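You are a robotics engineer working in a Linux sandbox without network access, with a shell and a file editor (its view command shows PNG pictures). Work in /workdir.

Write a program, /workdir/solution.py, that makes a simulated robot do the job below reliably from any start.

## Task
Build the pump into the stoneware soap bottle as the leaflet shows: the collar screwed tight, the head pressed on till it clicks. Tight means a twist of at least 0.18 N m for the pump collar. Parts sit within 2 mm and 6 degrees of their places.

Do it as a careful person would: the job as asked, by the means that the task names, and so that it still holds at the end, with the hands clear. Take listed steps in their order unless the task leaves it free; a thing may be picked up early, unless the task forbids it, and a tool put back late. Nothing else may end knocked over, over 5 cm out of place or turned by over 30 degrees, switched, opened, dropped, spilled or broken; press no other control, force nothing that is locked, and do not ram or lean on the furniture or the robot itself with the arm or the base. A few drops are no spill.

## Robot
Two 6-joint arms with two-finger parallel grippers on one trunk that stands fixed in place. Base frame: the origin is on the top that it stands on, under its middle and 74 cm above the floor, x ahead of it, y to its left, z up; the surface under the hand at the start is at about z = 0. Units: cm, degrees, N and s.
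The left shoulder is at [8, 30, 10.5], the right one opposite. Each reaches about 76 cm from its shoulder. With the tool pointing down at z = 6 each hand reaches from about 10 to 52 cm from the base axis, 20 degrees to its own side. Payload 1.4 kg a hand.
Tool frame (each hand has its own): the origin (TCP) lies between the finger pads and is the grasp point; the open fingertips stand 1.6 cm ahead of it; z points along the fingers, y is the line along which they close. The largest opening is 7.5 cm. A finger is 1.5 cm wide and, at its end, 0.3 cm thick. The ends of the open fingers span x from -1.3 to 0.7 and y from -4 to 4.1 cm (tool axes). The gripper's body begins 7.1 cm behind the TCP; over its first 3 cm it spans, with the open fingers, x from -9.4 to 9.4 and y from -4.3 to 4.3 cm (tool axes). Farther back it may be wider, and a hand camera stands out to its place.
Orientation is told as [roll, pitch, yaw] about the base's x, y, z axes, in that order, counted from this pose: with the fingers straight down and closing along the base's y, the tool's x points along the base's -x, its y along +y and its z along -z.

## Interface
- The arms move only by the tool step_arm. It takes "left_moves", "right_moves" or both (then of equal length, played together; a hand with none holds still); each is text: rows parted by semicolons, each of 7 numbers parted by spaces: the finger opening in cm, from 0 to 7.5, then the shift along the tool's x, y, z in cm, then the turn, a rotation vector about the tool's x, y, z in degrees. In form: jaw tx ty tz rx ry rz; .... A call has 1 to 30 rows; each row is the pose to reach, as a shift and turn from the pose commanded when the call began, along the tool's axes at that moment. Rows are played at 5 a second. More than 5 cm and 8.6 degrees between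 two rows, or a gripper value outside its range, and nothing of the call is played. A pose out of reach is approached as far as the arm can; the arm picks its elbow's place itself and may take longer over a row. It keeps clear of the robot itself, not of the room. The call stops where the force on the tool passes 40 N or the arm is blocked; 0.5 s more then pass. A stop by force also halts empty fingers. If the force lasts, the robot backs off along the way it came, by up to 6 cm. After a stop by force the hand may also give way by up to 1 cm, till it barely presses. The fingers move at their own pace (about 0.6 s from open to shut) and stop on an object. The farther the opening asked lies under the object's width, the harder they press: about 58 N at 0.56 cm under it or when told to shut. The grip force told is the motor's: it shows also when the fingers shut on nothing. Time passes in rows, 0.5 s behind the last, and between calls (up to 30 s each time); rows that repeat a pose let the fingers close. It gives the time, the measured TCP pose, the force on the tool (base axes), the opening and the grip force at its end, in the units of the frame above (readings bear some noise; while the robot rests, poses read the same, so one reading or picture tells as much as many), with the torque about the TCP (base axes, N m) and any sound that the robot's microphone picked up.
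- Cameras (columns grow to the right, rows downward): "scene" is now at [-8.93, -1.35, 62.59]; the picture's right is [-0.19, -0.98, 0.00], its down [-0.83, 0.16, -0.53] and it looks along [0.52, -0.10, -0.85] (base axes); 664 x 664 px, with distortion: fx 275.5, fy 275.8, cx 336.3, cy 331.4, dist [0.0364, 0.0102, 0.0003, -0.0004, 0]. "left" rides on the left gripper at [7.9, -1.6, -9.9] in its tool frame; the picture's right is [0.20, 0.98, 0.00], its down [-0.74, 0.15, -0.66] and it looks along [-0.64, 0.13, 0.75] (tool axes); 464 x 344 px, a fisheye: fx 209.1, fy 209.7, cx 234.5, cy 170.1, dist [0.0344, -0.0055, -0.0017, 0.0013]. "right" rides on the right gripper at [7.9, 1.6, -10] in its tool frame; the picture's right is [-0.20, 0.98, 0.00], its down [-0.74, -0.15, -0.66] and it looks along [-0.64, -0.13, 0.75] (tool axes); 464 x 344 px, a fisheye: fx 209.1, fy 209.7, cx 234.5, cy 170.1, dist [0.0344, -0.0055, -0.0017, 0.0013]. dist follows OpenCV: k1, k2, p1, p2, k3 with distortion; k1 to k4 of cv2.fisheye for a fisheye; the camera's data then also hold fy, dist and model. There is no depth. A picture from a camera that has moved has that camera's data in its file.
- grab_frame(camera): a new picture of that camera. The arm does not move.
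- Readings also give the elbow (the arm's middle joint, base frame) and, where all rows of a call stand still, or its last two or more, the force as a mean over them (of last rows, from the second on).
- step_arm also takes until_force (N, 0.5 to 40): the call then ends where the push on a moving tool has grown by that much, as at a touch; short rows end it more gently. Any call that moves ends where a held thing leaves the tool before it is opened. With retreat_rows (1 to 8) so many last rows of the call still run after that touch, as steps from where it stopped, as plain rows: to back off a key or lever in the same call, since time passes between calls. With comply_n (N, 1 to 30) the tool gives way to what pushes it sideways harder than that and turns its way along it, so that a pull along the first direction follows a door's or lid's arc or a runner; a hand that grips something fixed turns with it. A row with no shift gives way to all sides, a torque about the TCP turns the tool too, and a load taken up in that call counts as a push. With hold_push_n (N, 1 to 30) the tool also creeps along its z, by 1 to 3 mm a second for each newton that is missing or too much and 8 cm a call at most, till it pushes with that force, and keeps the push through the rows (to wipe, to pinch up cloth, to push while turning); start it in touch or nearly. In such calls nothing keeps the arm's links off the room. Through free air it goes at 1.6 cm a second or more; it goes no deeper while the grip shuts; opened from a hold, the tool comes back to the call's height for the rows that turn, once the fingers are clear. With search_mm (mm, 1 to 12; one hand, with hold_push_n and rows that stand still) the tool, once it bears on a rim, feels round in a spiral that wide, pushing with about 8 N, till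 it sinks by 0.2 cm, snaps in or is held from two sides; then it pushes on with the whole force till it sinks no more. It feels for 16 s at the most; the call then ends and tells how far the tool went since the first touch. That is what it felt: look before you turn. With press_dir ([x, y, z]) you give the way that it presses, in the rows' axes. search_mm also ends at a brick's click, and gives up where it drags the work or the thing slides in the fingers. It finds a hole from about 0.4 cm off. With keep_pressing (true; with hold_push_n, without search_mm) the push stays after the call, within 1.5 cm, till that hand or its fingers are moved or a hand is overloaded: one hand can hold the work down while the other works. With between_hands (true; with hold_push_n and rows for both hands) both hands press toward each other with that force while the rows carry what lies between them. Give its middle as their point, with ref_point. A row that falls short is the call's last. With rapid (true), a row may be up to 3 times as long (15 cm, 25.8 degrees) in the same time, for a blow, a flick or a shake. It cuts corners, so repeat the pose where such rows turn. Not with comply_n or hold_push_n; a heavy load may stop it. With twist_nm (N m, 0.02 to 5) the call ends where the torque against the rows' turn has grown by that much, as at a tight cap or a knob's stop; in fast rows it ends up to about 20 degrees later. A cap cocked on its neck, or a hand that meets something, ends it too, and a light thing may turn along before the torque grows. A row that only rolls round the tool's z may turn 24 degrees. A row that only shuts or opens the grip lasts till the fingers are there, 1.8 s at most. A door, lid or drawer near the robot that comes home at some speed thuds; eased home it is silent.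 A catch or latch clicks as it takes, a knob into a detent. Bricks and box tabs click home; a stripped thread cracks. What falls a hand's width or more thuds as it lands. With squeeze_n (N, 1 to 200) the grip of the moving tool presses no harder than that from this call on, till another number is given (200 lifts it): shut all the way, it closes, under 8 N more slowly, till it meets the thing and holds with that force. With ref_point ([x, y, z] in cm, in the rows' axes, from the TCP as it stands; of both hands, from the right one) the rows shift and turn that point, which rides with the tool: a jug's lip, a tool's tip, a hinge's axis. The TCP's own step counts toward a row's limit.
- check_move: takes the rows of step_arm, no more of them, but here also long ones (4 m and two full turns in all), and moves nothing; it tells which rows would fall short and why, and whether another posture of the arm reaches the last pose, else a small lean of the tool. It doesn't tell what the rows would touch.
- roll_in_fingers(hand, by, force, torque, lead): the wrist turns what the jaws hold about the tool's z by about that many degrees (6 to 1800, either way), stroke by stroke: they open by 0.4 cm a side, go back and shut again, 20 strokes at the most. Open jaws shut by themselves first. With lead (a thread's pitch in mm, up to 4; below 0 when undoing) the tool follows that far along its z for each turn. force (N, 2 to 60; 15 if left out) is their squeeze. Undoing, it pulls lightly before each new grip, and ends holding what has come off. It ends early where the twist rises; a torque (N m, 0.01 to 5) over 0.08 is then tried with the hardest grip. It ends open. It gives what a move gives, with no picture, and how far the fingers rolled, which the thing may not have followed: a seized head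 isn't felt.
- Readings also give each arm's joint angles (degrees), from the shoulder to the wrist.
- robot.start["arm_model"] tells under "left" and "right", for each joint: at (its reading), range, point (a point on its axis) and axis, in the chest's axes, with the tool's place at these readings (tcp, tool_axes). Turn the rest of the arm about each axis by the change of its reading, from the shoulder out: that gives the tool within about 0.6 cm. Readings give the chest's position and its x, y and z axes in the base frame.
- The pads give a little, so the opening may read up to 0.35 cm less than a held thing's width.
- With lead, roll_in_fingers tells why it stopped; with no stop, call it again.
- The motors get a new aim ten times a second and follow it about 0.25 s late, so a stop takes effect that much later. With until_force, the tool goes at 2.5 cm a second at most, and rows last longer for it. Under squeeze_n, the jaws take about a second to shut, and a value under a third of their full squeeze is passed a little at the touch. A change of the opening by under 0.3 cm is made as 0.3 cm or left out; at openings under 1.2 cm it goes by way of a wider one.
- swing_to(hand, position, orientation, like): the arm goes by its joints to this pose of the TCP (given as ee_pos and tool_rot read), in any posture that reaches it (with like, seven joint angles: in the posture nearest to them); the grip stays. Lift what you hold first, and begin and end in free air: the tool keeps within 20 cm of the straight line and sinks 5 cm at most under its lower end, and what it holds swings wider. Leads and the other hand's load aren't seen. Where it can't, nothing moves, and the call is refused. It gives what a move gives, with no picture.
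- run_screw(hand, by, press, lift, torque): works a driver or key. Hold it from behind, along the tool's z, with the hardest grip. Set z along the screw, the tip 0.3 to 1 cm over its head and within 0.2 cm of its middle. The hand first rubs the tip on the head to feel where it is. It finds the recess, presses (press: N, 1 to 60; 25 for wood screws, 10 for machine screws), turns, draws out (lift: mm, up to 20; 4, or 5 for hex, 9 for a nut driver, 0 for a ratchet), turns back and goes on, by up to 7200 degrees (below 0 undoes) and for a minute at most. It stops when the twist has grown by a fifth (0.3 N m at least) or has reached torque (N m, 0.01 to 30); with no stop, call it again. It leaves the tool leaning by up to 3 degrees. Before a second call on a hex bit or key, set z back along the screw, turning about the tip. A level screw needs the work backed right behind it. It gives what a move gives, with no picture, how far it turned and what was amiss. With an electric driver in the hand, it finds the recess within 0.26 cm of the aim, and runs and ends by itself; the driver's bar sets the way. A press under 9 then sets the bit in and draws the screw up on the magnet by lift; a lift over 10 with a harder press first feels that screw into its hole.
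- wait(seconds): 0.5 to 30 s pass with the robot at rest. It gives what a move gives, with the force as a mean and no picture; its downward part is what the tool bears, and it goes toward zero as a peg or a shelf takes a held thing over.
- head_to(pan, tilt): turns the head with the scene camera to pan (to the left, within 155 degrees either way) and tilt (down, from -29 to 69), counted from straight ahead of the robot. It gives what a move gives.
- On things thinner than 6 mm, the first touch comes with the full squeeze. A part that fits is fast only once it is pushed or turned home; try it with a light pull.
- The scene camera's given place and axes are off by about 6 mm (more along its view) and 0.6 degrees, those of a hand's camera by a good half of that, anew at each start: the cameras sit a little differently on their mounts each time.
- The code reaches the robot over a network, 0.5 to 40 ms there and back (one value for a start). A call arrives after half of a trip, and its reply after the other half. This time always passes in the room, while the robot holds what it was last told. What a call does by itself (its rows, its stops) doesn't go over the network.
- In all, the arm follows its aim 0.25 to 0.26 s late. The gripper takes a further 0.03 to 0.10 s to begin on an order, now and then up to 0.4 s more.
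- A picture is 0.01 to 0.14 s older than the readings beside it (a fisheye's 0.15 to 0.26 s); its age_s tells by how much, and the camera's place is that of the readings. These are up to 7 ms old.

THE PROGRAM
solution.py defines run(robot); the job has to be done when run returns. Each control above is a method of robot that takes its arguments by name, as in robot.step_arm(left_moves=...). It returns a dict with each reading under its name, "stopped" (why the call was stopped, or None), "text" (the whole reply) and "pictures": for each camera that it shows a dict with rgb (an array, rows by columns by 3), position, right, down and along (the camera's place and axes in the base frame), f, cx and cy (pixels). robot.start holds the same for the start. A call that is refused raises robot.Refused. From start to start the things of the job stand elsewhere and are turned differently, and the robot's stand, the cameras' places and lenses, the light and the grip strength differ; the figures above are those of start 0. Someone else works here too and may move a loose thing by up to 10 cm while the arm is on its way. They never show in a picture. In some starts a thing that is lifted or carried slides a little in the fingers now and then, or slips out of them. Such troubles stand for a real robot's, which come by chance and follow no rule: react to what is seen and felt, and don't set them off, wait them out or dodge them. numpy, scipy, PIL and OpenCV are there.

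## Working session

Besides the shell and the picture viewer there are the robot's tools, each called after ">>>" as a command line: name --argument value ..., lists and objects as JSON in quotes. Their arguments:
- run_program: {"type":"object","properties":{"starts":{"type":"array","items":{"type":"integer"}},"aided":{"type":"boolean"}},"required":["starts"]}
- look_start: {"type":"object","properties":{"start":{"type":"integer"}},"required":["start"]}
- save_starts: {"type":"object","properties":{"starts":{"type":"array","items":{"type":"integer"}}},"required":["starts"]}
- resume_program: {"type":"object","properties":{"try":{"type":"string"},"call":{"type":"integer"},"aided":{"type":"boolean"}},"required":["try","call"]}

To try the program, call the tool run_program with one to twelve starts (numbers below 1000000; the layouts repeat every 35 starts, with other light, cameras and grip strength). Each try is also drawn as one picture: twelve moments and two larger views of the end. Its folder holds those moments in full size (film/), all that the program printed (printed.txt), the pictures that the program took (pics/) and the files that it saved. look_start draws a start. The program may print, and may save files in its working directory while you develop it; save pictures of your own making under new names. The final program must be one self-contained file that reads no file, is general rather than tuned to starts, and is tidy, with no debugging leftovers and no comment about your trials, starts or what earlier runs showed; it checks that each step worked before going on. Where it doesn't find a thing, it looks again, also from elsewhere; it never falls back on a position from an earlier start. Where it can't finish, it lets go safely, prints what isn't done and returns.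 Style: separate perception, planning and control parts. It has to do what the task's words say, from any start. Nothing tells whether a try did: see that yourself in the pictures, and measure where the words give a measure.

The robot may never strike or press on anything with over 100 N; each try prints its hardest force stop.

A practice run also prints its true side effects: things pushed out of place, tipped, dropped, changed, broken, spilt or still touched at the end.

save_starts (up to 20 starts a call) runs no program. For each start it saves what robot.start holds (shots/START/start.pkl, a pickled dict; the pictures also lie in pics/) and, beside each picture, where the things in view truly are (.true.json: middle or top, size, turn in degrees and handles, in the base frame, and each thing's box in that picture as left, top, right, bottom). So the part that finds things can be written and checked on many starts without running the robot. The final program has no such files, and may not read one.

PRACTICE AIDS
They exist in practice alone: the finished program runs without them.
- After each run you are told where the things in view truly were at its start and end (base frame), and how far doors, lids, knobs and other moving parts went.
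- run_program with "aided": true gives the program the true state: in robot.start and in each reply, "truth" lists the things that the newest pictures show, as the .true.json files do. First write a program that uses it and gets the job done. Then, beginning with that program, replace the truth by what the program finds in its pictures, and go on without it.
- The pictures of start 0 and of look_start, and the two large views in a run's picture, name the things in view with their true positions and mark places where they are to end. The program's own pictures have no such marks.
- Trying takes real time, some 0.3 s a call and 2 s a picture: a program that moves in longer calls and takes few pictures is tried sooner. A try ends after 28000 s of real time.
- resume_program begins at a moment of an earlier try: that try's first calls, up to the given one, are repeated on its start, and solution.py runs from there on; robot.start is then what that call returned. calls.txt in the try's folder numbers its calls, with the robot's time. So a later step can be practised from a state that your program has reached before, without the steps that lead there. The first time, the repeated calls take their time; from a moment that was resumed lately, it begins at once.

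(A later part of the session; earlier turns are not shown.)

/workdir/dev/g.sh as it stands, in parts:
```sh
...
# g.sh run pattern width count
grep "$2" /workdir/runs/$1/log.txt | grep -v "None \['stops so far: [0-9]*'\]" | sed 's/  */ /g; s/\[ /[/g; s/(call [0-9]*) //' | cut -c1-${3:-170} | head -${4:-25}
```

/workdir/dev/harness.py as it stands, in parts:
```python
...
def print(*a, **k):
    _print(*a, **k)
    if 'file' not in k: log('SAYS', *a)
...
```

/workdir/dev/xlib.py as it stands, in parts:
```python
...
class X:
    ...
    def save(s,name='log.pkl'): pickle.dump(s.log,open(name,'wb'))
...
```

```bash
cd /workdir && awk -F'[[ ]' '$2>=181 && $2<=275' runs/033_start53/log.txt | grep -v "stops so far" | sed 's/  */ /g; s/\[ /[/g; s/(call [0-9]*) //' | sed 's/| bottle [^|]*//; s/| barrel [^|]*//; s/bottle \[.*//' | cut -c1-200; ls runs/033_start53/pics | wc -l; ls runs/033_start53/pics | sed -n '170,200p' | tr '\n' ' '
```

```text
[181 279s] rival spring score 2.96 fit 0.81 t176 -> t180 support 0.57
[181 279s] rival spring score 2.67 fit 0.78 t48 -> t45 support 0.54
[181 279s] measured #25 pics [87] | spring 0.60/81 t179.9 err [-0.01 -0.02 -0. ]
[181 279s] WAY spring cost 3.5 right spare lean 180 open 2.75 cpu 50
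[188 297s] measured #26 pics [90] | spring 0.58/64 t179.9 err [0.02 -0.04 -0.01]
[188 297s] fill spring 0.9831632 0.90771
[193 304s] before grip spring pad off [-0.01 0.05 -0.05] gap 2.72 q [65. 37. -16. 69. 1. -86.] lag [0.07 0.03 -0.15 0.02 0.65 0.09]
[194 307s] gripped spring pad off [0.01 0.04 -0.06] gap 1.43 q [65. 37. -16. 69. 1. -86.] lag [0.11 0.02 -0.15 0.03 0.57 0.09]
[197 310s] measured #27 pics [91] | spring 0.57/64 t179.8 err [0.05 -0.02 -0.1 ]
[197 310s] handover 0.78 [39.24 -1.3 19.39]
[198 310s] found bottle NONE
[206 329s] measured #28 pics [94, 95] | spring 0.41/64 t101.4 err [-0.01 0.1 -0.01] T79
[210 332s] measured #29 pics [96, 97] | spring 0.43/64 t101.4 err [0.06 0.12 0. ] T79
[215 336s] measured #30 pics [98, 99] | spring 0.42/64 t101.4 err [0.31 0.41 -0.07] T79
[218 341s] before grip spring pad off [0.02 -0.01 -0.02] gap 2.69 q [-18. 25. 31. -56. -64. -104.] lag [0.05 0.09 -0.14 -0.18 0.63 -0.91]
[219 344s] gripped spring pad off [0.01 -0.06 0.02] gap 1.5 q [-18. 25. 31. -56. -64. -105.] lag [0.1 0.1 -0.1 -0.28 0.6 -0.41]
[224 348s] measured #31 pics [100, 101] | spring 0.41/64 t101.3 err [-0.07 0.07 0.01] T80
[229 359s] measured #32 pics [103] 
[235 369s] measured #33 pics [105, 106] | spring 0.47/64 t0.8 err [0.04 0.19 0.06] T179
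[239 372s] measured #34 pics [107, 108] | spring 0.56/64 t0.7 err [0.06 0.2 0.04] T179
[239 372s] gate spring off [0.06 -0.03 -0.06] turn [-0.52 -0.48 -0. ] gap 1.5 TRUE spring origin [0. 0.4 13.1] tilt 179 yaw -107.0 
[243 375s] measured #35 pics [109, 110] | spring 0.46/64 t0.7 err [0.03 0.19 0.02] T179
[243 375s] gate spring off [0.03 0.1 -0.17] turn [0.46 0.44 0. ] gap 1.5 TRUE spring origin [0. 0.5 12.1] tilt 179 yaw -107.0 
[247 377s] measured #36 pics [111, 112] | spring 0.45/64 t0.0 err [0.05 0.18 0.07] T179
[247 377s] gate spring off [0.01 0.01 -0.23] turn [-0.06 -0.03 -0. ] gap 1.5 TRUE spring origin [0. 0.4 12. ] tilt 179 yaw -107.0 
[251 380s] measured #37 pics [113, 114] | spring 0.43/64 t0.8 err [0.02 0.07 -0.1 ] T173
[251 380s] dipped spring [-0.1] lag [-0.05 1.83 0. 0.44 0.5 0.16] TRUE spring origin [0. 0.3 11.8] tilt 173 yaw -109.0 
[255 383s] measured #38 pics [115, 116] | spring 0.53/64 t1.9 err [0.01 0.2 0.13] T173
[255 383s] gate spring off [-0.02 -0.07 1.04] turn [-1.53 -1.11 -0. ] gap 1.5 TRUE spring origin [-0.1 0.3 13.2] tilt 173 yaw -108.0 
[260 387s] measured #39 pics [117, 118] | spring 0.45/64 t0.1 err [-0. 0.22 0.1 ] T172
[260 387s] gate spring off [-0.05 0.07 -0.1 ] turn [-0.09 0.11 0. ] gap 1.5 TRUE spring origin [0. 0.4 12.1] tilt 172 yaw -108.0 
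[264 390s] measured #40 pics [119, 120] | spring 0.47/64 t0.7 err [0.08 0.16 0.1 ] T172
[264 390s] gate spring off [0.09 -0.1 -0.09] turn [-0.31 -0.63 -0. ] gap 1.5 TRUE spring origin [0. 0.4 12.1] tilt 172 yaw -109.0 
[269 394s] measured #41 pics [121, 122] | spring 0.43/64 t0.4 err [-0.01 0.21 0.06] T172
[269 394s] gate spring off [-0.03 -0.03 -0.24] turn [0.16 0.35 0. ] gap 1.5 TRUE spring origin [0. 0.4 12. ] tilt 172 yaw -108.0 
[273 397s] measured #42 pics [123, 124] | spring 0.42/64 t0.6 err [0.01 0.09 0.01] T170
[273 397s] dipped spring [0.02] lag [0.01 2. -0.05 0.36 0.46 0.16] TRUE spring origin [0. 0.4 11.8] tilt 170 yaw -109.0 
638
195_right.png 196_scene.json 196_scene.png 198_scene.json 198_scene.png 200_left.json 200_left.png 201_scene.json 201_scene.png 204_scene.json 204_scene.png 207_right.json 207_right.png 217_right.json 217_right.png 218_scene.json 218_scene.png 222_scene.json 222_scene.png 225_left.json 225_left.png 226_right.json 226_right.png 229_left.json 229_left.png 230_right.json 230_right.png 234_left.json 234_left.png 235_right.json 235_right.png 
```

```bash
cd /workdir && awk -F'[[ ]' '$2>=120 && $2<=275' runs/033_start53/log.txt | grep "measured.*bottle\|SEAT\|inside\|found" | sed 's/  */ /g; s/\[ /[/g; s/(call [0-9]*) //' | cut -c1-210; ls runs/033_start53/pics | grep png | sed -n '105,125p' | tr '\n' ' '
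```

```text
[121 190s] measured #15 pics [59, 60] | bottle 0.75/201 t0.0 err [-0.04 0.08 -0. ] | gasket 0.63/110 t0.7 err [-0.03 0.04 -0.07] | barrel 0.47/246 t1.7 err [-0.07 0.01 -0. ]
[126 195s] measured #16 pics [61, 62] | bottle 0.77/214 t0.0 err [-0.04 0.1 -0. ] | gasket 0.63/123 t0.7 err [-0.04 0.05 -0.08] | barrel 0.53/261 t0.8 err [0.02 0.08 0.02]
[130 199s] measured #17 pics [63, 64] | bottle 0.78/254 t0.0 err [-0.05 0.12 -0. ] | gasket 0.86/107 t0.7 err [-0.04 0.08 -0.08] | barrel 0.51/195 t0.9 err [-0.01 0.04 -0.03]
[135 203s] measured #18 pics [65, 66] | bottle 0.80/258 t0.0 err [-0.04 0.12 -0. ] | gasket 0.87/105 t0.7 err [-0.06 0.15 -0.08] | barrel 0.48/189 t1.2 err [-0.08 0.04 -0.04]
[141 210s] measured #19 pics [67, 68] | bottle 0.83/196 t0.0 err [0. 0.12 0. ] | barrel 0.55/170 t2.8 err [0.01 0.28 -0.04]
[141 210s] SEAT barrel [0. -0.03 2.77] TRUE barrel origin [0. 0.1 1. ] tilt 0 yaw 74.0 bottle [38.1, -4.9, 6.4] tilt 0 yaw 67.0
[142 210s] found bottle NONE
[144 216s] found bottle NONE
[148 224s] found bottle NONE
[158 246s] measured #20 pics [75] | bottle 0.86/167 t0.0 err [-0.02 0.06 0. ] | barrel 0.34/93 t2.8 err [-0.01 0.23 -0.05]
[163 253s] measured #21 pics [77, 78] | bottle 0.85/312 t0.0 err [0.01 0.07 0. ] | barrel 0.34/166 t2.6 err [0.02 0.18 -0.06] | ball 0.50/0 t0.3 err [0.12 0.25 0.1 ]
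[167 256s] measured #22 pics [79, 80] | bottle 0.88/321 t0.0 err [0.01 0.05 0. ] | barrel 0.34/171 t2.7 err [0.01 0.2 -0.04] | ball 0.49/0 t0.4 err [0.18 0.19 0.11]
[171 259s] measured #23 pics [81, 82] | bottle 0.87/325 t0.0 err [0.02 0.05 0.01] | barrel 0.27/144 t2.8 err [0.04 0.23 -0.01] | ball 0.50/0 t0.1 err [0.21 0.21 0.09]
[176 268s] measured #24 pics [84] | bottle 0.87/90 t0.0 err [0.03 0.06 0. ] | barrel 0.48/87 t2.6 err [0.04 0.17 -0.03]
[176 268s] inside ball pic 84 [0.5 0.34] TRUE ball origin [0. 0. 7.6] tilt 77 yaw -20.0 bottle [38.1, -4.9, 6.4] tilt 0 yaw 67.0
[197 310s] measured #27 pics [91] | bottle 0.00/0 t0.0 err [0.03 0.06 0. ] | barrel 0.00/0 t2.8 err [0.04 0.22 -0.04] | spring 0.57/64 t179.8 err [0.05 -0.02 -0.1 ]
[198 310s] found bottle NONE
[206 329s] measured #28 pics [94, 95] | bottle 0.80/179 t0.0 err [0.01 0. 0. ] | barrel 0.41/188 t2.5 err [-0.06 0.12 -0.08] | spring 0.41/64 t101.4 err [-0.01 0.1 -0.01] T79
[210 332s] measured #29 pics [96, 97] | bottle 0.82/186 t0.0 err [-0.02 -0.01 0. ] | barrel 0.45/187 t2.4 err [-0.08 0.08 -0.07] | spring 0.43/64 t101.4 err [0.06 0.12 0. ] T79
[215 336s] measured #30 pics [98, 99] | bottle 0.82/195 t0.0 err [-0.02 0.02 0. ] | barrel 0.44/187 t2.2 err [-0.06 0.05 -0.07] | spring 0.42/64 t101.4 err [0.31 0.41 -0.07] T79
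[224 348s] measured #31 pics [100, 101] | bottle 0.84/195 t0.0 err [-0.02 0.07 0. ] | barrel 0.49/170 t2.3 err [-0.07 0.12 -0.04] | spring 0.41/64 t101.3 err [-0.07 0.07 0.01] T80
[229 359s] measured #32 pics [103] | bottle 0.82/157 t0.0 err [-0.05 0.12 0. ] | barrel 0.34/103 t2.8 err [-0.03 0.28 -0.04]
[235 369s] measured #33 pics [105, 106] | bottle 0.83/234 t0.0 err [-0.01 0.18 0. ] | barrel 0.46/191 t2.8 err [0.02 0.33 -0.04] | spring 0.47/64 t0.8 err [0.04 0.19 0.06] T179
[239 372s] measured #34 pics [107, 108] | bottle 0.79/249 t0.0 err [0.01 0.21 0. ] | barrel 0.48/192 t2.3 err [-0. 0.3 0.02] | spring 0.56/64 t0.7 err [0.06 0.2 0.04] T179
[243 375s] measured #35 pics [109, 110] | bottle 0.76/265 t0.0 err [0.01 0.18 0. ] | barrel 0.39/195 t2.4 err [0.02 0.27 -0. ] | spring 0.46/64 t0.7 err [0.03 0.19 0.02] T179
[247 377s] measured #36 pics [111, 112] | bottle 0.72/266 t0.0 err [0.01 0.17 0. ] | barrel 0.35/193 t2.3 err [0.05 0.24 -0. ] | spring 0.45/64 t0.0 err [0.05 0.18 0.07] T179
[251 380s] measured #37 pics [113, 114] | bottle 0.78/270 t0.0 err [0.01 0.16 0. ] | barrel 0.35/206 t2.8 err [-0. 0.32 0.02] | spring 0.43/64 t0.8 err [0.02 0.07 -0.1 ] T173
[255 383s] measured #38 pics [115, 116] | bottle 0.78/247 t0.0 err [0.02 0.17 0. ] | barrel 0.51/190 t2.2 err [-0. 0.22 0. ] | spring 0.53/64 t1.9 err [0.01 0.2 0.13] T173
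[260 387s] measured #39 pics [117, 118] | bottle 0.74/263 t0.0 err [0.02 0.17 0. ] | barrel 0.48/193 t2.2 err [0.06 0.22 -0.01] | spring 0.45/64 t0.1 err [-0. 0.22 0.1 ] T172
[264 390s] measured #40 pics [119, 120] | bottle 0.75/262 t0.0 err [0.01 0.16 0. ] | barrel 0.32/202 t2.5 err [0.02 0.3 0.01] | spring 0.47/64 t0.7 err [0.08 0.16 0.1 ] T172
[269 394s] measured #41 pics [121, 122] | bottle 0.76/264 t0.0 err [0.01 0.17 0. ] | barrel 0.35/202 t2.5 err [0.13 0.29 0.02] | spring 0.43/64 t0.4 err [-0.01 0.21 0.06] T172
[273 397s] measured #42 pics [123, 124] | bottle 0.75/269 t0.0 err [0. 0.15 0. ] | barrel 0.43/197 t2.4 err [0.03 0.23 -0. ] | spring 0.42/64 t0.6 err [0.01 0.09 0.01] T170
251_scene.png 255_right.png 256_left.png 259_right.png 260_left.png 263_right.png 264_left.png 267_right.png 268_left.png 272_right.png 273_left.png 276_right.png 277_left.png 281_right.png 282_left.png 285_right.png 286_left.png 290_right.png 291_left.png 294_right.png 295_left.png 
```

```bash
cd /workdir && for d in runs/033_* runs/032_* runs/025_*; do [ -f $d/log.txt ] && printf "%s " ${d##*/} && grep -B1 "SEAT barrel" $d/log.txt | sed 's/  */ /g; s/\[ /[/g; s/.*| barrel/barrel/; s/TRUE.*//; s/.*SEAT barrel/ seat/' | tr '\n' ' ' && echo; done | cut -c1-150; grep -n "BARREL =" -A8 src/31_kinds.py; grep -n "BOTTLE =" -A6 src/31_kinds.py
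```

```text
033_start29 barrel 0.62/143 t0.5 err [0.04 0.16 -0.02]  seat [0. -0.02 0.53]  
033_start30 barrel 0.66/137 t0.4 err [-0.06 0.08 -0.07]  seat [0.01 -0.06 0.41]  
033_start32 barrel 0.68/136 t0.4 err [0.06 -0.06 -0.24]  seat [0. -0.23 0.35]  
033_start38 barrel 0.62/137 t0.2 err [0.16 0.08 -0.07]  seat [0.01 -0.06 0.19]  
033_start45 barrel 0.67/135 t0.6 err [0.02 0.01 -0.04]  seat [0.01 -0.04 0.58]  
033_start49 barrel 0.66/144 t0.1 err [0.02 -0.03 -0.08]  seat [0.01 -0.08 0.1 ]  
033_start50 barrel 0.73/146 t0.2 err [0.01 0.07 -0.04]  seat [0.01 -0.04 0.16]  
033_start51 barrel 0.73/158 t0.5 err [0.08 -0.08 -0.04]  seat [0.02 -0.04 0.54]  
033_start53 barrel 0.55/170 t2.8 err [0.01 0.28 -0.04]  seat [0. -0.03 2.77]  
033_start56 barrel 0.68/142 t0.2 err [-0.08 -0.01 -0.1 ]  seat [0. -0.09 0.19]  
033_start58 barrel 0.56/142 t0.4 err [0.07 -0.03 -0.07]  seat [0.02 -0.06 0.41]  
033_start59 barrel 0.78/153 t0.4 err [0.03 0.13 -0.02]  seat [0.01 -0.02 0.36]  
032_start14 
025_start1 barrel 0.76/146 t0.3 err [-0.16 0.15 -0.14]  seat [0.01 -0.13 0.28]  
025_start10 barrel 0.66/131 t0.4 err [-0.07 -0.01 -0.03]  seat [0.01 -0.02 0.36]  
025_start11 barrel 0.54/146 t0.2 err [0.06 0.07 -0.04]  seat [0.01 -0.03 0.2 ]  
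025_start14 
025_start17 barrel 0.74/150 t0.2 err [-0.02 -0.05 -0.04]  seat [0.01 -0.03 0.26]  
025_start26 barrel 0.64/138 t0.5 err [-0.1 -0.04 -0.06]  seat [0. -0.06 0.49]  
025_start27 barrel 0.70/142 t0.3 err [0.15 -0.02 -0.02]  seat [0.01 -0.01 0.23]  
025_start28 barrel 0.78/151 t0.2 err [0.08 0.11 -0.01]  seat [0.01 -0.01 0.25]  
025_start4 barrel 0.69/137 t0.3 err [0.04 0.15 -0.02]  seat [0. -0.02 0.31]  
025_start5 barrel 0.71/143 t0.5 err [-0.1 0.04 -0.03]  seat [0.02 -0.02 0.5 ]  
025_start6 barrel 0.69/145 t0.3 err [0.07 -0.01 -0.03]  seat [0.01 -0.02 0.29]  
025_start9 barrel 0.58/153 t0.2 err [-0.02 0.08 -0.02]  seat [0.01 -0.02 0.21]  
65:BARREL = Kind("barrel", [Lathe([(0, 0), (0.3, 0), (0.3, 5.12), (1.07, 5.81), (1.07, 9.7), (1.455, 9.7), (1.455, 10),
66-                                (1.065, 10), (1.065, 10.79), (0.82, 10.79), (0.82, 7.1), (0, 7.1)], creases=[9])],
67-              white_borders, 0.3)
68-BALL = Kind("ball", [Lathe([(0.6 * np.sin(a), -0.6 * np.cos(a)) for a in np.linspace(0, np.pi, 13)])], any_borders)
69-SPRING = Kind("spring", [tube([0, 0, 0], [0, 0, 2.2], 0.72)], any_borders, opaque=False)
70-PISTON = Kind("piston", [Lathe([(0, 0), (0.7, 0), (0.745, 0.05), (0.745, 0.9), (0.7, 0.96), (0.49, 0.96), (0.49, 3.54),
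71-                                (0.45, 3.58), (0, 3.58)])], blue_borders)
72-COLLAR = Kind("collar", [Lathe([(1.57, 0), (1.88, 0), (1.88, 2.56), (1.83, 2.61), (1.27, 2.61), (1.27, 2.93),
73-                                (0.56, 2.93), (0.56, 2.3), (1.57, 2.3)], creases=[6])], brass_borders)
60:BOTTLE = Kind("bottle", [Lathe([(0, 0), (2.75, 0), (2.9, 0.15), (2.9, 8.0), (2.77, 8.45), (2.3, 8.76), (1.47, 8.82),
61-                                (1.47, 10.35), (1.42, 10.4), (1.14, 10.4), (1.14, 6), (0, 6)], creases=[9])],
62-              white_borders)
63-GASKET = Kind("gasket", [Lathe([(1.1, 0), (1.41, 0), (1.46, 0.05), (1.46, 0.22), (1.41, 0.27), (1.1, 0.27)])],
64-              black_borders)
65-BARREL = Kind("barrel", [Lathe([(0, 0), (0.3, 0), (0.3, 5.12), (1.07, 5.81), (1.07, 9.7), (1.455, 9.7), (1.455, 10),
66-                                (1.065, 10), (1.065, 10.79), (0.82, 10.79), (0.82, 7.1), (0, 7.1)], creases=[9])],
```

```bash
cd /workdir && python3 -c "
from PIL import Image
import glob
fs=sorted(glob.glob('runs/033_start53/pics/14[0-1]_*.png'))+sorted(glob.glob('runs/033_start53/pics/24[6-7]_*.png'))
print(fs)
ims=[Image.open(f).convert('RGB') for f in fs if 'scene' not in f][:4]
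W=Image.new('RGB',(464*2,344*2))
for i,m in enumerate(ims): W.paste(m,((i%2)*464,(i//2)*344))
W.save('tmp/o.png')"
```

```text
['runs/033_start53/pics/141_left.png', 'runs/033_start53/pics/246_scene.png']
```

```bash
cd /workdir && ls runs/033_start53/pics | grep png | sed -n '62,72p' | tr '\n' ' '; python3 -c "
from PIL import Image
import glob
fs=['runs/033_start53/pics/141_left.png']+glob.glob('runs/033_start53/pics/142_*.png')+glob.glob('runs/033_start53/pics/255_*.png')+glob.glob('runs/033_start53/pics/256_*.png')
print(fs)
ims=[Image.open(f).convert('RGB') for f in fs if 'scene' not in f][:4]
W=Image.new('RGB',(464*2,344*2))
for i,m in enumerate(ims): W.paste(m,((i%2)*464,(i//2)*344))
W.save('tmp/o.png')"
```

```text
141_left.png 142_right.png 145_left.png 146_right.png 151_left.png 152_right.png 157_left.png 158_right.png 159_scene.png 161_scene.png 163_right.png ['runs/033_start53/pics/141_left.png', 'runs/033_start53/pics/142_right.png', 'runs/033_start53/pics/255_right.png', 'runs/033_start53/pics/256_left.png']
```

View /workdir/tmp/o.png

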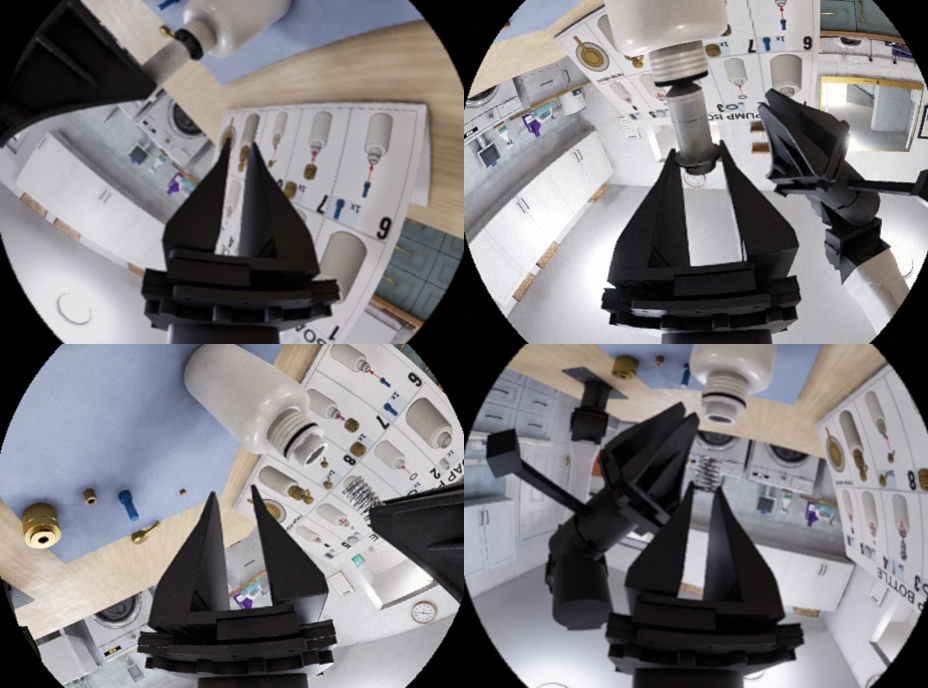

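```bash
cd /workdir && cat src/36_finder.py
```

```text
# ======================================================================================
# PERCEPTION 3: finding loose things by their colour and silhouette
# ======================================================================================

# A colour is a mean and a deviation of (blueness, greenness, log brightness), counted from the board's.
WHITE = (-0.21, 0.03, 0.08), (0.06, 0.02, 0.35)
GREY = (-0.16, 0.01, -0.3), (0.09, 0.025, 0.5)
BLUE = (0.85, 0.1, -0.8), (0.3, 0.06, 0.4)
BRASS = (-1.0, 0.24, -0.5), (0.35, 0.08, 0.55)
BLACK = (-0.2, 0, -1.6), (0.3, 0.05, 0.45)
BOARD_COLOURS = [((0, 0, 0), (0.035, 0.012, 0.15)), ((0.02, 0, -0.4), (0.06, 0.025, 0.35))]
TABLE_COLOURS = [((0, 0, 0), (0.055, 0.015, 0.13)), ((-0.14, 0.03, -0.4), (0.12, 0.03, 0.3))]
TABLE_TONE = np.array([-0.54, 0.08, 0])
BRINK_COLOUR = (-0.2, 0.03, -0.2), (0.2, 0.03, 0.4)

# tilts: how the thing may lie; discs: its dark holes and even faces, as (height, radius, facing up or down, is a hole)
Looks = namedtuple("Looks", "colour cell tilts discs", defaults=[()])
LOOKS = {BOTTLE: Looks(WHITE, 0.45, [0]), BARREL: Looks(WHITE, 0.2, [87, 180]),
         COLLAR: Looks(BRASS, 0.18, [0, 25, 90, 180], [(2.93, 0.56, 1, True), (0, 1.5, -1, True)]),
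         HEAD: Looks(BRASS, 0.16, [0, 35, 75, 180], [(0, 0.5, -1, True), (2.2, 1.05, 1, False)]),
         PISTON: Looks(BLUE, 0.13, [0, 94, 180]), GASKET: Looks(BLACK, 0.1, [0, 25]),
         BALL: Looks(GREY, 0.1, [0]), SPRING: Looks(GREY, 0.13, [0, 90])}


def tone(rgb):
    red, green, blue = np.moveaxis(np.log(rgb + 8), -1, 0)
    return np.stack([blue - red, green - (red + blue) / 2, (red + green + blue) / 3], -1)


def likelihood(tones, colour):
    mean, deviation = np.array(colour)
    return (1 + (((tones - mean) / deviation) ** 2).sum(-1) / 8) ** -5.5 / deviation.prod()


def skin(kind, spacing):
    """Points just under a thing's surface, about so far apart."""
    axes = [np.arange(low, high, spacing / 2.5) for low, high in zip(kind.shell.min(0) - 0.1, kind.shell.max(0) + 0.1)]
    points = np.stack(np.meshgrid(*axes), -1).reshape(-1, 3)
    depth = -Thing(kind, np.eye(4)).distance(points)
    points = points[(depth > 0.2 * spacing) & (depth < 0.62 * spacing)]
    return points[np.unique((points / spacing).round(), axis=0, return_index=True)[1]].astype(np.float32)


class Window:
    """A small square of a picture, facing its camera, with each cell's evidence for a kind of thing."""

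    def __init__(self, backdrop, kind, middle):
        picture = backdrop.picture
        self.picture, self.eye, self.cell, self.discs = picture, picture.eye, LOOKS[kind].cell, LOOKS[kind].discs
        self.distance = np.linalg.norm(middle - picture.eye)
        self.axes = rot_between(UP, middle - picture.eye)
        self.half = int((1.3 * kind.radius + 1.7) / self.cell)
        steps = np.arange(-self.half, self.half + 1) * self.cell
        points = middle + steps[:, None, None] * self.axes[:, 0] + steps[:, None] * self.axes[:, 1]
        self.evidence = backdrop.evidence(points.reshape(-1, 3), kind)
        self.sharpness = min(1.0, picture.focal[0] / self.distance / 10)
        self.weight = self.sharpness * self.cell ** 2

    def _cells(self, points):
        local = (points - self.eye.astype(np.float32)) @ self.axes.astype(np.float32)
        cells = local[..., :2] * (self.distance / self.cell / local[..., 2:]) + (self.half + 0.5)
        return np.clip(cells, 0, 2 * self.half).astype(int) @ [2 * self.half + 1, 1]

    def silhouettes(self, points):
        """For each set of points, the cells that they cover."""
        covered = np.zeros((len(points), len(self.evidence)), np.float32)
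        covered[np.arange(len(points))[:, None], self._cells(points)] = 1
        return covered

    def _brightness(self, points):
        return tone(self.picture.sample(self.picture.project(points)))[..., 2]

    def scores(self, points, origins, turns):
        """For each way to lie, how well it has its colour in its silhouette and its discs in their places."""
        scores = self.silhouettes(points) @ self.evidence * self.weight
        spokes = CIRCLE[::2] @ turns.transpose(0, 2, 1)
        for height, radius, side, hole in self.discs:
            middles = (origins + height * turns[:, :, 2])[:, None]
            core, inner, rim = (self._brightness(middles + r * spokes) for r in (0.3 * radius, 0.7 * radius, radius + 0.2))
            evidence = self.evidence[self._cells(middles + (radius + 0.2) * hole * spokes)]
            if hole:
                shown = soft(rim - inner - 0.3, 0.25) * (evidence > 0)
            else:
                even = soft(0.06 - np.abs(inner + np.roll(inner, 6, 1) - core - np.roll(core, 6, 1)), 0.03)
                shown = even * soft(np.abs(rim - inner) - 0.08, 0.08) * soft(0.12 - np.abs(inner - core), 0.05)
            facing = side * (unit(self.eye - middles[:, 0]) * turns[:, :, 2]).sum(1)
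            scores += 3 * self.sharpness ** 2 * np.clip(4 * facing - 0.8, 0, 1) * ((shown - 0.35) * (evidence != 0)).mean(1)
        return scores

    def overlap(self, points):
        """How much of one silhouette has the colour, and how much differs, in it and round it."""
        inside = self.silhouettes(points[None])[0]
        size = 2 * int(0.7 / self.cell) + 1
        round_it = cv2.dilate(inside.reshape(2 * self.half + 1, -1), np.ones((size, size))).ravel() - inside
        found, missing = np.maximum(self.evidence, 0), np.maximum(-self.evidence, 0)
        return self.weight * np.array([inside @ found, inside @ missing + round_it @ found, inside.sum()])


def local_median(values, mask, width):
    """The median of the masked values round each cell of a map; where there are none, the median of all."""
    levels = np.linspace(*np.percentile(values[mask], [0.5, 99.5]), 17)
    step = levels[1] - levels[0] + 1e-6
    above = np.clip((values[..., None] - levels) / step + 0.5, 0, 1).astype(np.float32) - 0.5
    votes = cv2.GaussianBlur(above * mask[..., None], (0, 0), width) + 0.03 * above[mask].mean(0)
    crossing = np.clip(votes[..., :-1] / (votes[..., :-1] - votes[..., 1:] + 1e-9), 0, 1)
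    return levels[0] + step * crossing.sum(-1)


class Backdrop:
    """The bare board and table as one picture shows them, under its uneven light."""

    LOW, HIGH, SPACING = np.array([-28.0, -38.0]), np.array([24.0, 38.0]), 0.8

    def __init__(self, room, picture, fallback):
        self.room, self.picture = room, picture
        self.points = self.grid(room, self.SPACING, 0)
        self.tones = tone(picture.sample(picture.project(self.points)))
        self.usual = [np.median(self.tones[mask], 0) if mask.sum() > 100 or fallback is None else fallback.usual[i]
                      for i, mask in enumerate(self._bare())]
        gain = np.clip(TABLE_TONE[0] / (self.usual[1] - self.usual[0])[0], 0.7, 1.6)
        self.gain, self.lights = np.array([gain, gain, 1]), {}

    @classmethod
    def grid(cls, room, spacing, height):
        """Points so high over the board and the table round it."""
        axes = [np.arange(low, high, spacing) for low, high in zip(cls.LOW, cls.HIGH)]
        points = apply(room.board.pose, np.stack(np.meshgrid(*axes, [0], indexing="ij"), -1)[:, :, 0])
        points[..., 2] = room.floor(points) + height
        return points

    def behind(self, points, skip=None):
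        """What lies behind points in the picture: is it board, is it table, is it known at all, and where."""
        room, eye, back = self.room, self.picture.eye, inverse(self.room.board.pose)
        rays = points - eye
        hits = [eye + rays * ((z - eye[2]) / np.minimum(rays[:, 2:], -1e-3)) for z in (BOARD_TOP, 0)]
        top, foot = ((np.abs(apply(back, hit)[:, :2]) - BOARD_HALF).max(1) for hit in hits)
        pixel = np.linalg.norm(rays, axis=1) / self.picture.focal[0]
        hit = np.where(top[:, None] < 0, *hits)
        known = self.picture.sees(points, margin=0.015) & (apply(inverse(room.leaflet), hit)[:, 0] < -pixel)
        known &= (np.hypot(hit[:, 0], hit[:, 1]) > 7.5) & (hit[:, 0] > 0) & (np.abs(hit[:, 1]) < 48)
        known &= (hit[:, 0] > 11) | (np.abs(hit[:, 1]) < 18.5)
        for thing in room.obstacles() + self.picture.bottles:
            if thing.kind is not skip and not isinstance(thing.carrier, Arm):
                known[known] = ~thing.hides(eye, hit[known], 0.1 + np.median(pixel))
        return top < -0.3 - pixel, np.minimum(top, foot) > 0.15 + pixel, known, apply(back, hit)[:, :2]

    def _bare(self):
        """The cells of the grid that show the board, and those that show the table."""
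        *surfaces, known, _ = self.behind(self.points.reshape(-1, 3))
        known &= np.linalg.norm(self.points - self.picture.eye, axis=-1).ravel() < 2.3 * self.picture.eye[2]
        return [(known & surface).reshape(self.points.shape[:2]) for surface in surfaces]

    def light(self, places, width):
        """How board and table differ from their usual tone within about width of these places."""
        if width not in self.lights:
            self.lights[width] = [
                np.stack([local_median(self.tones[..., k] - usual[k], mask, width / self.SPACING) for k in range(3)], -1)
                if mask.sum() > 100 else 0 * self.tones for mask, usual in zip(self._bare(), self.usual)]
        cells = np.clip((places - self.LOW) / self.SPACING, 0, np.array(self.tones.shape[:2]) - 1).round().astype(int)
        return [light[cells[:, 0], cells[:, 1]] * self.gain for light in self.lights[width]]

    def tones_at(self, points):
        return (tone(self.picture.sample(self.picture.project(points))) - self.usual[0]) * self.gain

    def evidence(self, points, kind):
        """For each point: 1 where the picture has a kind's colour, -1 where it shows bare board or table, else 0."""
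        tones, table = self.tones_at(points), (self.usual[1] - self.usual[0]) * self.gain
        on_board, on_table, known, places = self.behind(points, kind)
        lights = self.light(places, 2 + kind.radius * (0.6 if kind is BOTTLE else 0.25))
        bare = sum(there * (likelihood(tones - usual - light, lit) + 0.1 * likelihood(tones - usual, lit)
                            + 0.2 * likelihood(tones - usual - light / 2, shaded))
                   for there, usual, light, (lit, shaded)
                   in zip((~on_table, ~on_board), (0, table), lights, (BOARD_COLOURS, TABLE_COLOURS)))
        brink = 20 * likelihood(tones, BRINK_COLOUR) * ~(on_board | on_table)
        light = np.where(on_table[:, None], lights[1], lights[0])
        own = (likelihood(tones, LOOKS[kind].colour) + likelihood(tones - light, LOOKS[kind].colour)) / 2
        against = 0.5 if kind is SPRING else 1
        return (known * (own / against - bare * against - 0.15) / (own / against + bare + brink + 0.5)).astype(np.float32)


Match = namedtuple("Match", "score fit pose")


def repeats(kind, turns):
    """For each way to lie, how many of those before it are much the same."""
    alike = turns[:, :, 2] @ turns[:, :, 2].T
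    if kind is HEAD:
        alike = np.minimum(alike, turns[:, :, 0] @ turns[:, :, 0].T)
    return np.tril((np.abs(alike) if kind is SPRING else alike) > 0.93, -1).sum(1)


class Finder:
    """Finds out where the loose things are and how they lie."""

    def __init__(self, eyes):
        self.eyes, self.room = eyes, eyes.room
        self.skins = {kind: skin(kind, looks.cell * 1.15) for kind, looks in LOOKS.items()}
        self.latest = {}
        self.letdowns = []  # places where the thing now wanted was not got
        self.random = np.random.default_rng(0)

    def backdrop(self, picture):
        if picture.backdrop is None:
            fallback = self.latest.get(picture.camera, self.latest.get("scene"))
            picture.backdrop = self.latest[picture.camera] = Backdrop(self.room, picture, fallback)
        return picture.backdrop

    def find_leaflet(self, picture):
        """The line where the leaflet stands on the table, behind the board."""
        x, y = np.meshgrid(np.arange(15.5, 30, 0.15), np.arange(-16, 16.1, 1.0))
        points = apply(self.room.board.pose, np.stack([x, y, 0 * x], -1))
        tones = self.backdrop(picture).tones_at(points)
        paper = np.sign(likelihood(tones, GREY) - likelihood(tones - TABLE_TONE, TABLE_COLOURS[0])) * picture.sees(points)
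        lines = [(foot, turn, x - foot + y * np.tan(turn * RAD))
                 for foot in np.arange(16.5, 27, 0.15) for turn in np.arange(-12, 12.1, 1.0)]
        foot, turn, _ = max(lines, key=lambda line: (paper * np.sign(line[2]) * (np.abs(line[2]) < 1.2)).sum())
        self.room.leaflet = self.room.board.pose @ pose([foot - 0.4, 0, 0], rot_z(turn) @ rot_y(20))

    def _resting(self, kind, turns, places):
        """A thing so turned, with its centre over these places, lowered on to what is under it:
        its skins, its origins, and by how far its weight misses its support."""
        centre = self.skins[kind].mean(0)
        points = (self.skins[kind] - centre) @ turns.transpose(0, 2, 1).astype(np.float32)
        points[..., :2] += places[:, None].astype(np.float32)
        gaps = points[..., 2] - self.room.floor(points).astype(np.float32)
        lift = 0.25 * LOOKS[kind].cell - gaps.min(1)
        points[..., 2] += lift[:, None]
        ways = CIRCLE[::3, :2].astype(np.float32)
        props = (points - points.mean(1, keepdims=True))[..., :2] @ ways.T - 5 * np.maximum(gaps + lift[:, None] - 0.15, 0)[..., None]
        return points, np.column_stack([places, lift]) - turns @ centre, np.maximum(-props.max(1).min(1), 0)

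    def matches(self, kind, place, pictures):
        """The ways in which a thing could lie near a place, by how well they fill its colour in the pictures."""
        middle = np.r_[place[:2], self.room.floor(place) + (5 if kind is BOTTLE else 1)]
        windows = [Window(self.backdrop(picture), kind, middle) for picture in pictures]
        tilts, seeds = LOOKS[kind].tilts, []
        for tilt, yaw, spin in itertools.product(tilts, range(0, 360, 30), (90, 270)):
            lying = 0 < tilt < 180
            if kind is HEAD and (lying or spin == 90) or spin == 90 and (lying or yaw < 60):
                seeds.append((0, rot_z(yaw) @ rot_y(tilt) @ rot_z(spin), middle[:2]))
        for scatter, keep in ((1, 36), (0.8, 24), (0.7, 16), (0.6, 12), (0.5, 9), (0.35, 7), (0.25, 5), (0.15, 5), (0.1, 5)):
            noise = self.random.normal(size=(len(seeds), max(16, 150 // len(seeds)), 5)) * scatter
            noise *= self.random.uniform(size=noise.shape) < 0.7
            noise[:, 0] = 0
            twists = noise[..., :3].reshape(-1, 3) * [1, 1, 1.3] * (len(tilts) > 1) * min(14, 35 / kind.radius)
            turns = Rotation.from_rotvec(twists, degrees=True).as_matrix() @ np.repeat([s[1] for s in seeds], noise.shape[1], 0)
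            places = np.repeat([s[2] for s in seeds], noise.shape[1], 0) + noise[..., 3:].reshape(-1, 2) * (0.5 + kind.radius / 8)
            points, origins, toppling = self._resting(kind, turns, places)
            scores = sum(window.scores(points, origins, turns) for window in windows)
            scores = (scores - np.abs(scores) * 0.25 * np.tanh(2 * toppling)).reshape(noise.shape[:2])
            best = scores.argmax(1) + np.arange(len(seeds)) * noise.shape[1]
            best = best[np.argsort(-scores.max(1))]
            best = best[np.argsort(repeats(kind, turns[best]), kind="stable")][:keep]
            seeds = [(scores.flat[i], turns[i], places[i]) for i in best]
        return [Match(scores.flat[i], self._fit(windows, points[i]), pose(origins[i], turns[i])) for i in best]

    @staticmethod
    def _fit(windows, points):
        found, wrong, whole = sum(window.overlap(points) for window in windows)
        return found / (found + wrong + 0.15 * whole)

    def _credit(self, points):
        """Less than 1 near places that have been a letdown."""
        return 0.75 ** sum(np.linalg.norm((points - place)[..., :2], axis=-1) < 1.8 for place in self.letdowns)

    def _places(self, kind, pictures, count=3):
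        """The likeliest places for a thing, each with the pictures that show it best."""
        spacing = 0.8 if kind is BOTTLE else 0.35
        points = Backdrop.grid(self.room, spacing, {BOTTLE: 4.5, GASKET: 0.2}.get(kind, 0.8))
        total, weights = np.zeros((2, *points.shape[:2]))
        shares = []
        for picture in pictures:
            evidence = self.backdrop(picture).evidence(points.reshape(-1, 3), kind).reshape(total.shape)
            sharp = picture.focal[0] * picture.eye[2] / ((points - picture.eye) ** 2).sum(-1)
            total += evidence * sharp
            weights += np.abs(evidence) * sharp
            shares.append(cv2.blur(np.abs(evidence) * sharp, (7, 7)))
        mean = np.maximum(total / (weights + 1.5), 0).astype(np.float32)
        mean = cv2.GaussianBlur(mean, (0, 0), min(kind.radius / 2.2, 2.2 if kind is BOTTLE else 1.5) / spacing)
        mean *= self._credit(points)
        for _ in range(count):
            peak = np.unravel_index(mean.argmax(), mean.shape)
            if mean[peak] < 0.03:
                return
            best = np.argsort([-share[peak] for share in shares])[:3]
            yield points[peak], [pictures[i] for i in best if shares[i][peak] > 0.5]
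            mean[np.linalg.norm((points - points[peak])[..., :2], axis=-1) < max(2, kind.radius)] = 0

    def find(self, kind, pictures):
        """Looks for a thing all over these pictures; tells whether it was found."""
        best = Match(0, 0, None)
        rival = {COLLAR: HEAD, HEAD: COLLAR}.get(kind)
        for place, views in self._places(kind, pictures):
            match = self.matches(kind, place, views)[0] if views else best
            match = match._replace(fit=match.fit * self._credit(place))
            if match.fit > max(0.33, best.fit):
                if rival is None or rival.name in self.room.things or self.matches(rival, place, views)[0].score < match.score:
                    best = match
            if best.fit > 0.6:
                break
        note("found", kind.name, best)
        if best.pose is not None:
            self.room.things.setdefault(kind.name, Thing(kind, best.pose)).pose = best.pose
        return best.pose is not None

    def _skin(self, thing):
        return apply(thing.pose, self.skins[thing.kind]).astype(np.float32)

    def fill(self, thing, pictures):
        """How much of a thing's silhouette has its colour, and how much of it was seen at all."""
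        points = self._skin(thing)
        windows = [Window(self.backdrop(picture), thing.kind, points.mean(0)) for picture in pictures]
        evidence = np.concatenate([window.evidence[window.silhouettes(points[None])[0] > 0] for window in windows])
        return np.maximum(evidence, 0).sum() / (np.abs(evidence).sum() + 1), np.abs(evidence).mean()

    @staticmethod
    def _glitters(ball, picture):
        """Whether the ball's place has the speckled grey of mirroring steel."""
        tones = tone(picture.sample(picture.project(facing_grid(picture, ball.position, [1, 0.1, 0], 6))))
        speckle = np.abs(tones[..., 2] - cv2.GaussianBlur(tones[..., 2], (0, 0), 2.5))
        return np.median(speckle) > 0.04 and np.percentile(tones[..., 0], 15) > -0.22

    def is_there(self, thing, picture):
        fill, seen = self.fill(thing, [picture])
        note("fill", thing.kind.name, fill, seen)
        return fill > 0.4 or seen < 0.25 or (self._glitters(thing, picture) if thing.kind is BALL else thing.support > 0.6)

    def _hover(self, kind, at):
        """How far a thing would be over the board or the table."""
        shell = apply(at, kind.shell)
        return (shell[:, 2] - self.room.floor(shell)).min()

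    def is_perched(self, thing):
        return self._hover(thing.kind, thing.pose) > 0.6

    def _ground(self, thing):
        """Has a thing rest on what is under it, squarely if it nearly does; sets its covariance for a fit."""
        kind, middle = thing.kind, apply(thing.pose, thing.kind.middle)
        lying = kind in (SPRING, COLLAR) and abs(thing.axis[2]) < 0.7
        axis = thing.axis * ([1, 1, 0] if lying else UP)
        square = turned(thing.pose, rot_between(thing.axis, axis), middle)
        square = shifted(square, -UP * self._hover(kind, square))
        foot = apply(square, kind.shell)
        foot = foot[foot[:, 2] < foot[:, 2].min() + 0.05]
        if (angle_between(thing.axis, axis) < (25 if kind in (SPRING, PISTON) else 7)
                and np.mean(foot[:, 2] - self.room.floor(foot) < 0.06) > 0.6):
            thing.pose, doubt = square, spread([0.15, 0.15, 0.03], [0.7, 0.7, 5])
        else:
            thing.pose = shifted(thing.pose, -UP * self._hover(kind, thing.pose))
            doubt = spread([0.15, 0.15, 0.08], min(6, 14 / kind.radius))
        lever = np.hstack([np.eye(6, 3), twists_about(np.eye(3), middle[None], thing.position)])
        thing.cov = lever @ doubt @ lever.T

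    def confirm(self, thing, pictures):
        """Finds out from close pictures how exactly a thing lies. Tells whether that is beyond
        doubt; None if the thing is not there."""
        if self.is_perched(thing):
            thing.cov = spread([0.15, 0.15, 0.04], 1.5)
            return thing.carrier is not None or self.refine(thing, pictures[-1]) or None
        matches = self.matches(thing.kind, self._skin(thing).mean(0), pictures)
        if matches[0].fit < 0.3:
            return None
        tried = []
        for match, repeated in zip(matches, repeats(thing.kind, np.array([match.pose[:3, :3] for match in matches]))):
            if repeated or match.score < 0.8 * matches[0].score:
                continue
            trial, views = Thing(thing.kind, match.pose), [copy.copy(picture) for picture in pictures]
            for reaches in ((5, 3, 2), (3, 2))[:2 * (thing.kind is not BALL)]:
                self._ground(trial)
                fit([trial], views, reaches, self.room.obstacles([thing]))
            tried.append((3 * match.score / matches[0].score + trial.support, trial))
            note("rival", thing.kind.name, match, trial)
        tried.sort(key=lambda pair: -pair[0])
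        thing.pose = tried[0][1].pose
        self._ground(thing)
        standing = abs(thing.axis[2]) > 0.999
        if thing.kind is not BALL:
            self.eyes.measure([thing], pictures, (3, 2, 2))
        clear = len(tried) == 1 or tried[0][0] > tried[1][0] + 0.2 / len(pictures)
        doubtful = thing.kind in (COLLAR, HEAD) and thing.support < 0.5
        return clear and len(pictures) > int(not standing) + int(doubtful)

    def refine(self, thing, picture):
        """A last look at a thing whose pose is known well; tells whether it is still there."""
        if thing.kind is not BALL:
            thing.cov = thing.cov + spread(0.04, 0.3)
            self.eyes.measure([thing], [picture], (4, 3, 2))
        return self.is_there(thing, picture)

    def is_inside(self, kind, picture):
        """Whether a picture from above shows the ball or the spring in the barrel. The empty throat
        is black; the ball shows grey inside a black ring, which the spring then covers."""
        bottle = self.room.things["bottle"].pose

        def brightness(middle, radius, share=50):
            return np.percentile(picture.sample(picture.project(apply(bottle, middle + radius * CIRCLE))).mean(-1), share)

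        core = brightness(UP * 7.6, 0.25)
        ring = min(brightness(np.array([x, y, 7.6]), radius, 65) for radius in (0.58, 0.63, 0.68)
                   for x, y in itertools.product(np.arange(-0.2, 0.21, 0.05), repeat=2))
        note("inside", kind, ring / core, core / brightness(UP * 11.79, 0.95))
        return core > 0.15 * brightness(UP * 11.79, 0.95) if kind is BALL else ring > core

    def lodged_spring(self, picture):
        """The pose of a spring that leans out of the barrel and so darkens its rim, seen from above; or None."""
        mouth = apply(self.room.things["barrel"].pose, UP * 10.79)
        rim = picture.sample(picture.project(mouth + 0.95 * CIRCLE)).mean(-1)
        dark = (rim < 0.7 * np.median(rim)) & picture.sees(mouth + 0.95 * CIRCLE, 0.03)
        lean = unit(dark @ CIRCLE)
        return pose(mouth - 0.12 * UP - 0.36 * lean, rot_between(UP, UP + 0.87 * lean)) if dark.sum() > 2 else None

    def askew(self, part, upright, mouth, pictures):
        """The pose of a part that has tipped about a mouth from this upright pose, and stuck there; or None.
        A gasket may also hang on the rim, with its foot on the bottle's shoulder."""
        best = None
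        guesses = [turned(upright, rot(way * tilt), mouth) for tilt, way in itertools.product((15, 30, 45), CIRCLE[::3])]
        if part.kind is GASKET:
            guesses += [pose(mouth + 1.1 * way - 0.26 * UP, rot_between(UP, UP + 2 * way)) for way in CIRCLE[::2]]
        for guess in guesses:
            trial = Thing(part.kind, guess, spread(0.25, 7))
            fit([trial], [copy.copy(picture) for picture in pictures], (10, 4, 2), self.room.obstacles([part]))
            if trial.points > 60 and (best is None or trial.support > best.support):
                best = trial
        note("askew", best and best.support)
        return best.pose if best and best.support > 0.55 else None

    def _outlined_bottle(self, picture, doubt, reaches):
        """A copy of the bottle, fitted to its edges in a picture."""
        bottle = self.room.things["bottle"]
        trial = Thing(BOTTLE, pose([*bottle.position[:2], self.room.floor(bottle.position)]), spread([doubt, doubt, 0.01], 0.1))
        fit([trial], [copy.copy(picture)], reaches, self.room.obstacles([bottle]))
        trial.support *= trial.points > 25
        return trial

    def find_bottle(self, picture, least=0.4):
        """Looks for the bottle all over a picture; tells whether that much of its outline was found."""
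        if not self.find(BOTTLE, [picture]):
            return False
        trial = self._outlined_bottle(picture, 0.7, (8, 3, 2))
        self.room.things["bottle"].pose = trial.pose
        return trial.support > least

    def bottle_has_moved(self):
        """Looks at the bottle with the scene camera, and follows it if someone has moved it."""
        bottle, picture = self.room.things["bottle"], self.eyes.look("scene")
        before, support = bottle.pose, self._outlined_bottle(picture, 0.15, (2, 2)).support
        if (support < 0.6 and self.find_bottle(picture, max(0.55, support + 0.15))
                and np.linalg.norm(bottle.position - before[:3, 3]) > 0.8):
            return True
        bottle.pose = before
        return False
```

```bash
cd /workdir && awk -F'[[ ]' '$2>=699' runs/033_start53/log.txt | grep -v "stops so far" | sed 's/  */ /g; s/\[ /[/g; s/(call [0-9]*) //' | sed 's/| bottle [^|]*//; s/| barrel [^|]*//; s/bottle \[.*//' | cut -c1-200; ls runs/033_start53/pics | grep png | tail -22 | tr '\n' ' '
```

```text
[699 760s] measured #129 pics [300, 301] | spring 0.28/64 t2.0 err [0.46 1.85 -0.63] T146
[699 760s] dipped spring [-0.72] lag [0.02 0.95 0.12 0.14 0.11 0.24] TRUE spring origin [-0.4 -1.5 11.7] tilt 146 yaw -127.0 
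[704 770s] measured #130 pics [303] 
[704 770s] SAYS the spring has lodged in the barrel's mouth
[711 782s] WAY spring cost 0.4 left 0 lean 75 open 2.75 cpu 116
[717 794s] measured #131 pics [309] | spring 0.23/62 t41.1 err [5.96 13.08 11.37] T180
[717 794s] fill spring 0.31555465 0.2690964
[717 794s] SAYS the spring is not where it was seen
[722 803s] found spring fit 0.39 at [21.67 -42.67 0.92] t97 err [-11.96 -24.51 -1.51] T180
[725 808s] SAYS the spring is not where it was seen
[730 814s] found spring fit 0.38 at [17.47 -42.22 0.66] t84 err [-14.75 -25.72 -1.53] T180
[733 821s] SAYS the spring is not where it was seen
723_left.png 726_right.png 727_left.png 730_right.png 731_left.png 734_scene.png 736_left.png 739_scene.png 741_scene.png 743_right.png 744_scene.png 747_scene.png 749_left.png 752_scene.png 754_scene.png 755_scene.png 757_right.png 760_scene.png 762_scene.png 763_scene.png 765_right.png 768_scene.png 
```

```bash
cd /workdir && for d in runs/02[2-9]_* runs/03*; do [ -f $d/log.txt ] && grep -h "SAYS" $d/log.txt | sed 's/.*SAYS //' | grep -v "pump is built" | sort | uniq -c | sed "s|^ *|${d##*/} |"; done | cut -c1-110 | head -70
```

```text
023_start22 1 the bottle has been moved
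023_start33 1 Not done: head
023_start33 1 the barrel slipped out of the fingers
023_start33 1 the head could not be fitted
023_start33 10 the head is not to be seen in its place
023_start33 2 the head is not where it was seen
024_start16 5 no hand can get at the head
024_start16 1 the collar slipped out of the fingers
024_start18 1 the head is not to be seen in its place
024_start21 1 the spring can't be passed to the other hand
024_start21 1 the spring does not go in
024_start21 1 there is no place to put the spring
024_start23 1 Not done: piston, collar, head
024_start23 1 the piston could not be fitted
024_start23 12 the piston is not to be seen in its place
024_start24 1 no hand can get at the spring
024_start24 1 the barrel can't be brought over the bottle
024_start24 1 the bottle has been moved
024_start24 5 the bottle is not where it was
024_start24 1 the head does not click
024_start54 1 no hand can get at the spring
025_start1 1 the collar is not where it was seen
025_start11 2 the right arm finds no way
025_start14 1 Not done: gasket, barrel, ball, spring, piston, collar, head
025_start14 1 the gasket could not be fitted
025_start14 12 the gasket is not to be seen in its place
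025_start14 3 the gasket is not where it was seen
025_start26 1 the spring can't be lined up with the bottle
025_start28 1 the barrel is not where it was seen
025_start4 1 the head is not where it was seen
025_start6 1 the head is not where it was seen
025_start6 1 the spring does not go in
025_start9 1 the spring is not where it was seen
032_start14 1 the gasket does not sit in its place
033_start29 2 the barrel slipped out of the fingers
033_start45 1 the head is not where it was seen
033_start49 1 the gasket does not sit in its place
033_start49 1 the spring is not where it was seen
033_start50 1 the head is not where it was seen
033_start51 1 Not done: head
033_start51 1 the head could not be fitted
033_start51 15 the left arm finds no way
033_start53 3 the spring does not go in
033_start53 1 the spring has lodged in the barrel's mouth
033_start53 3 the spring is not where it was seen
033_start56 1 the collar is not where it was seen
```

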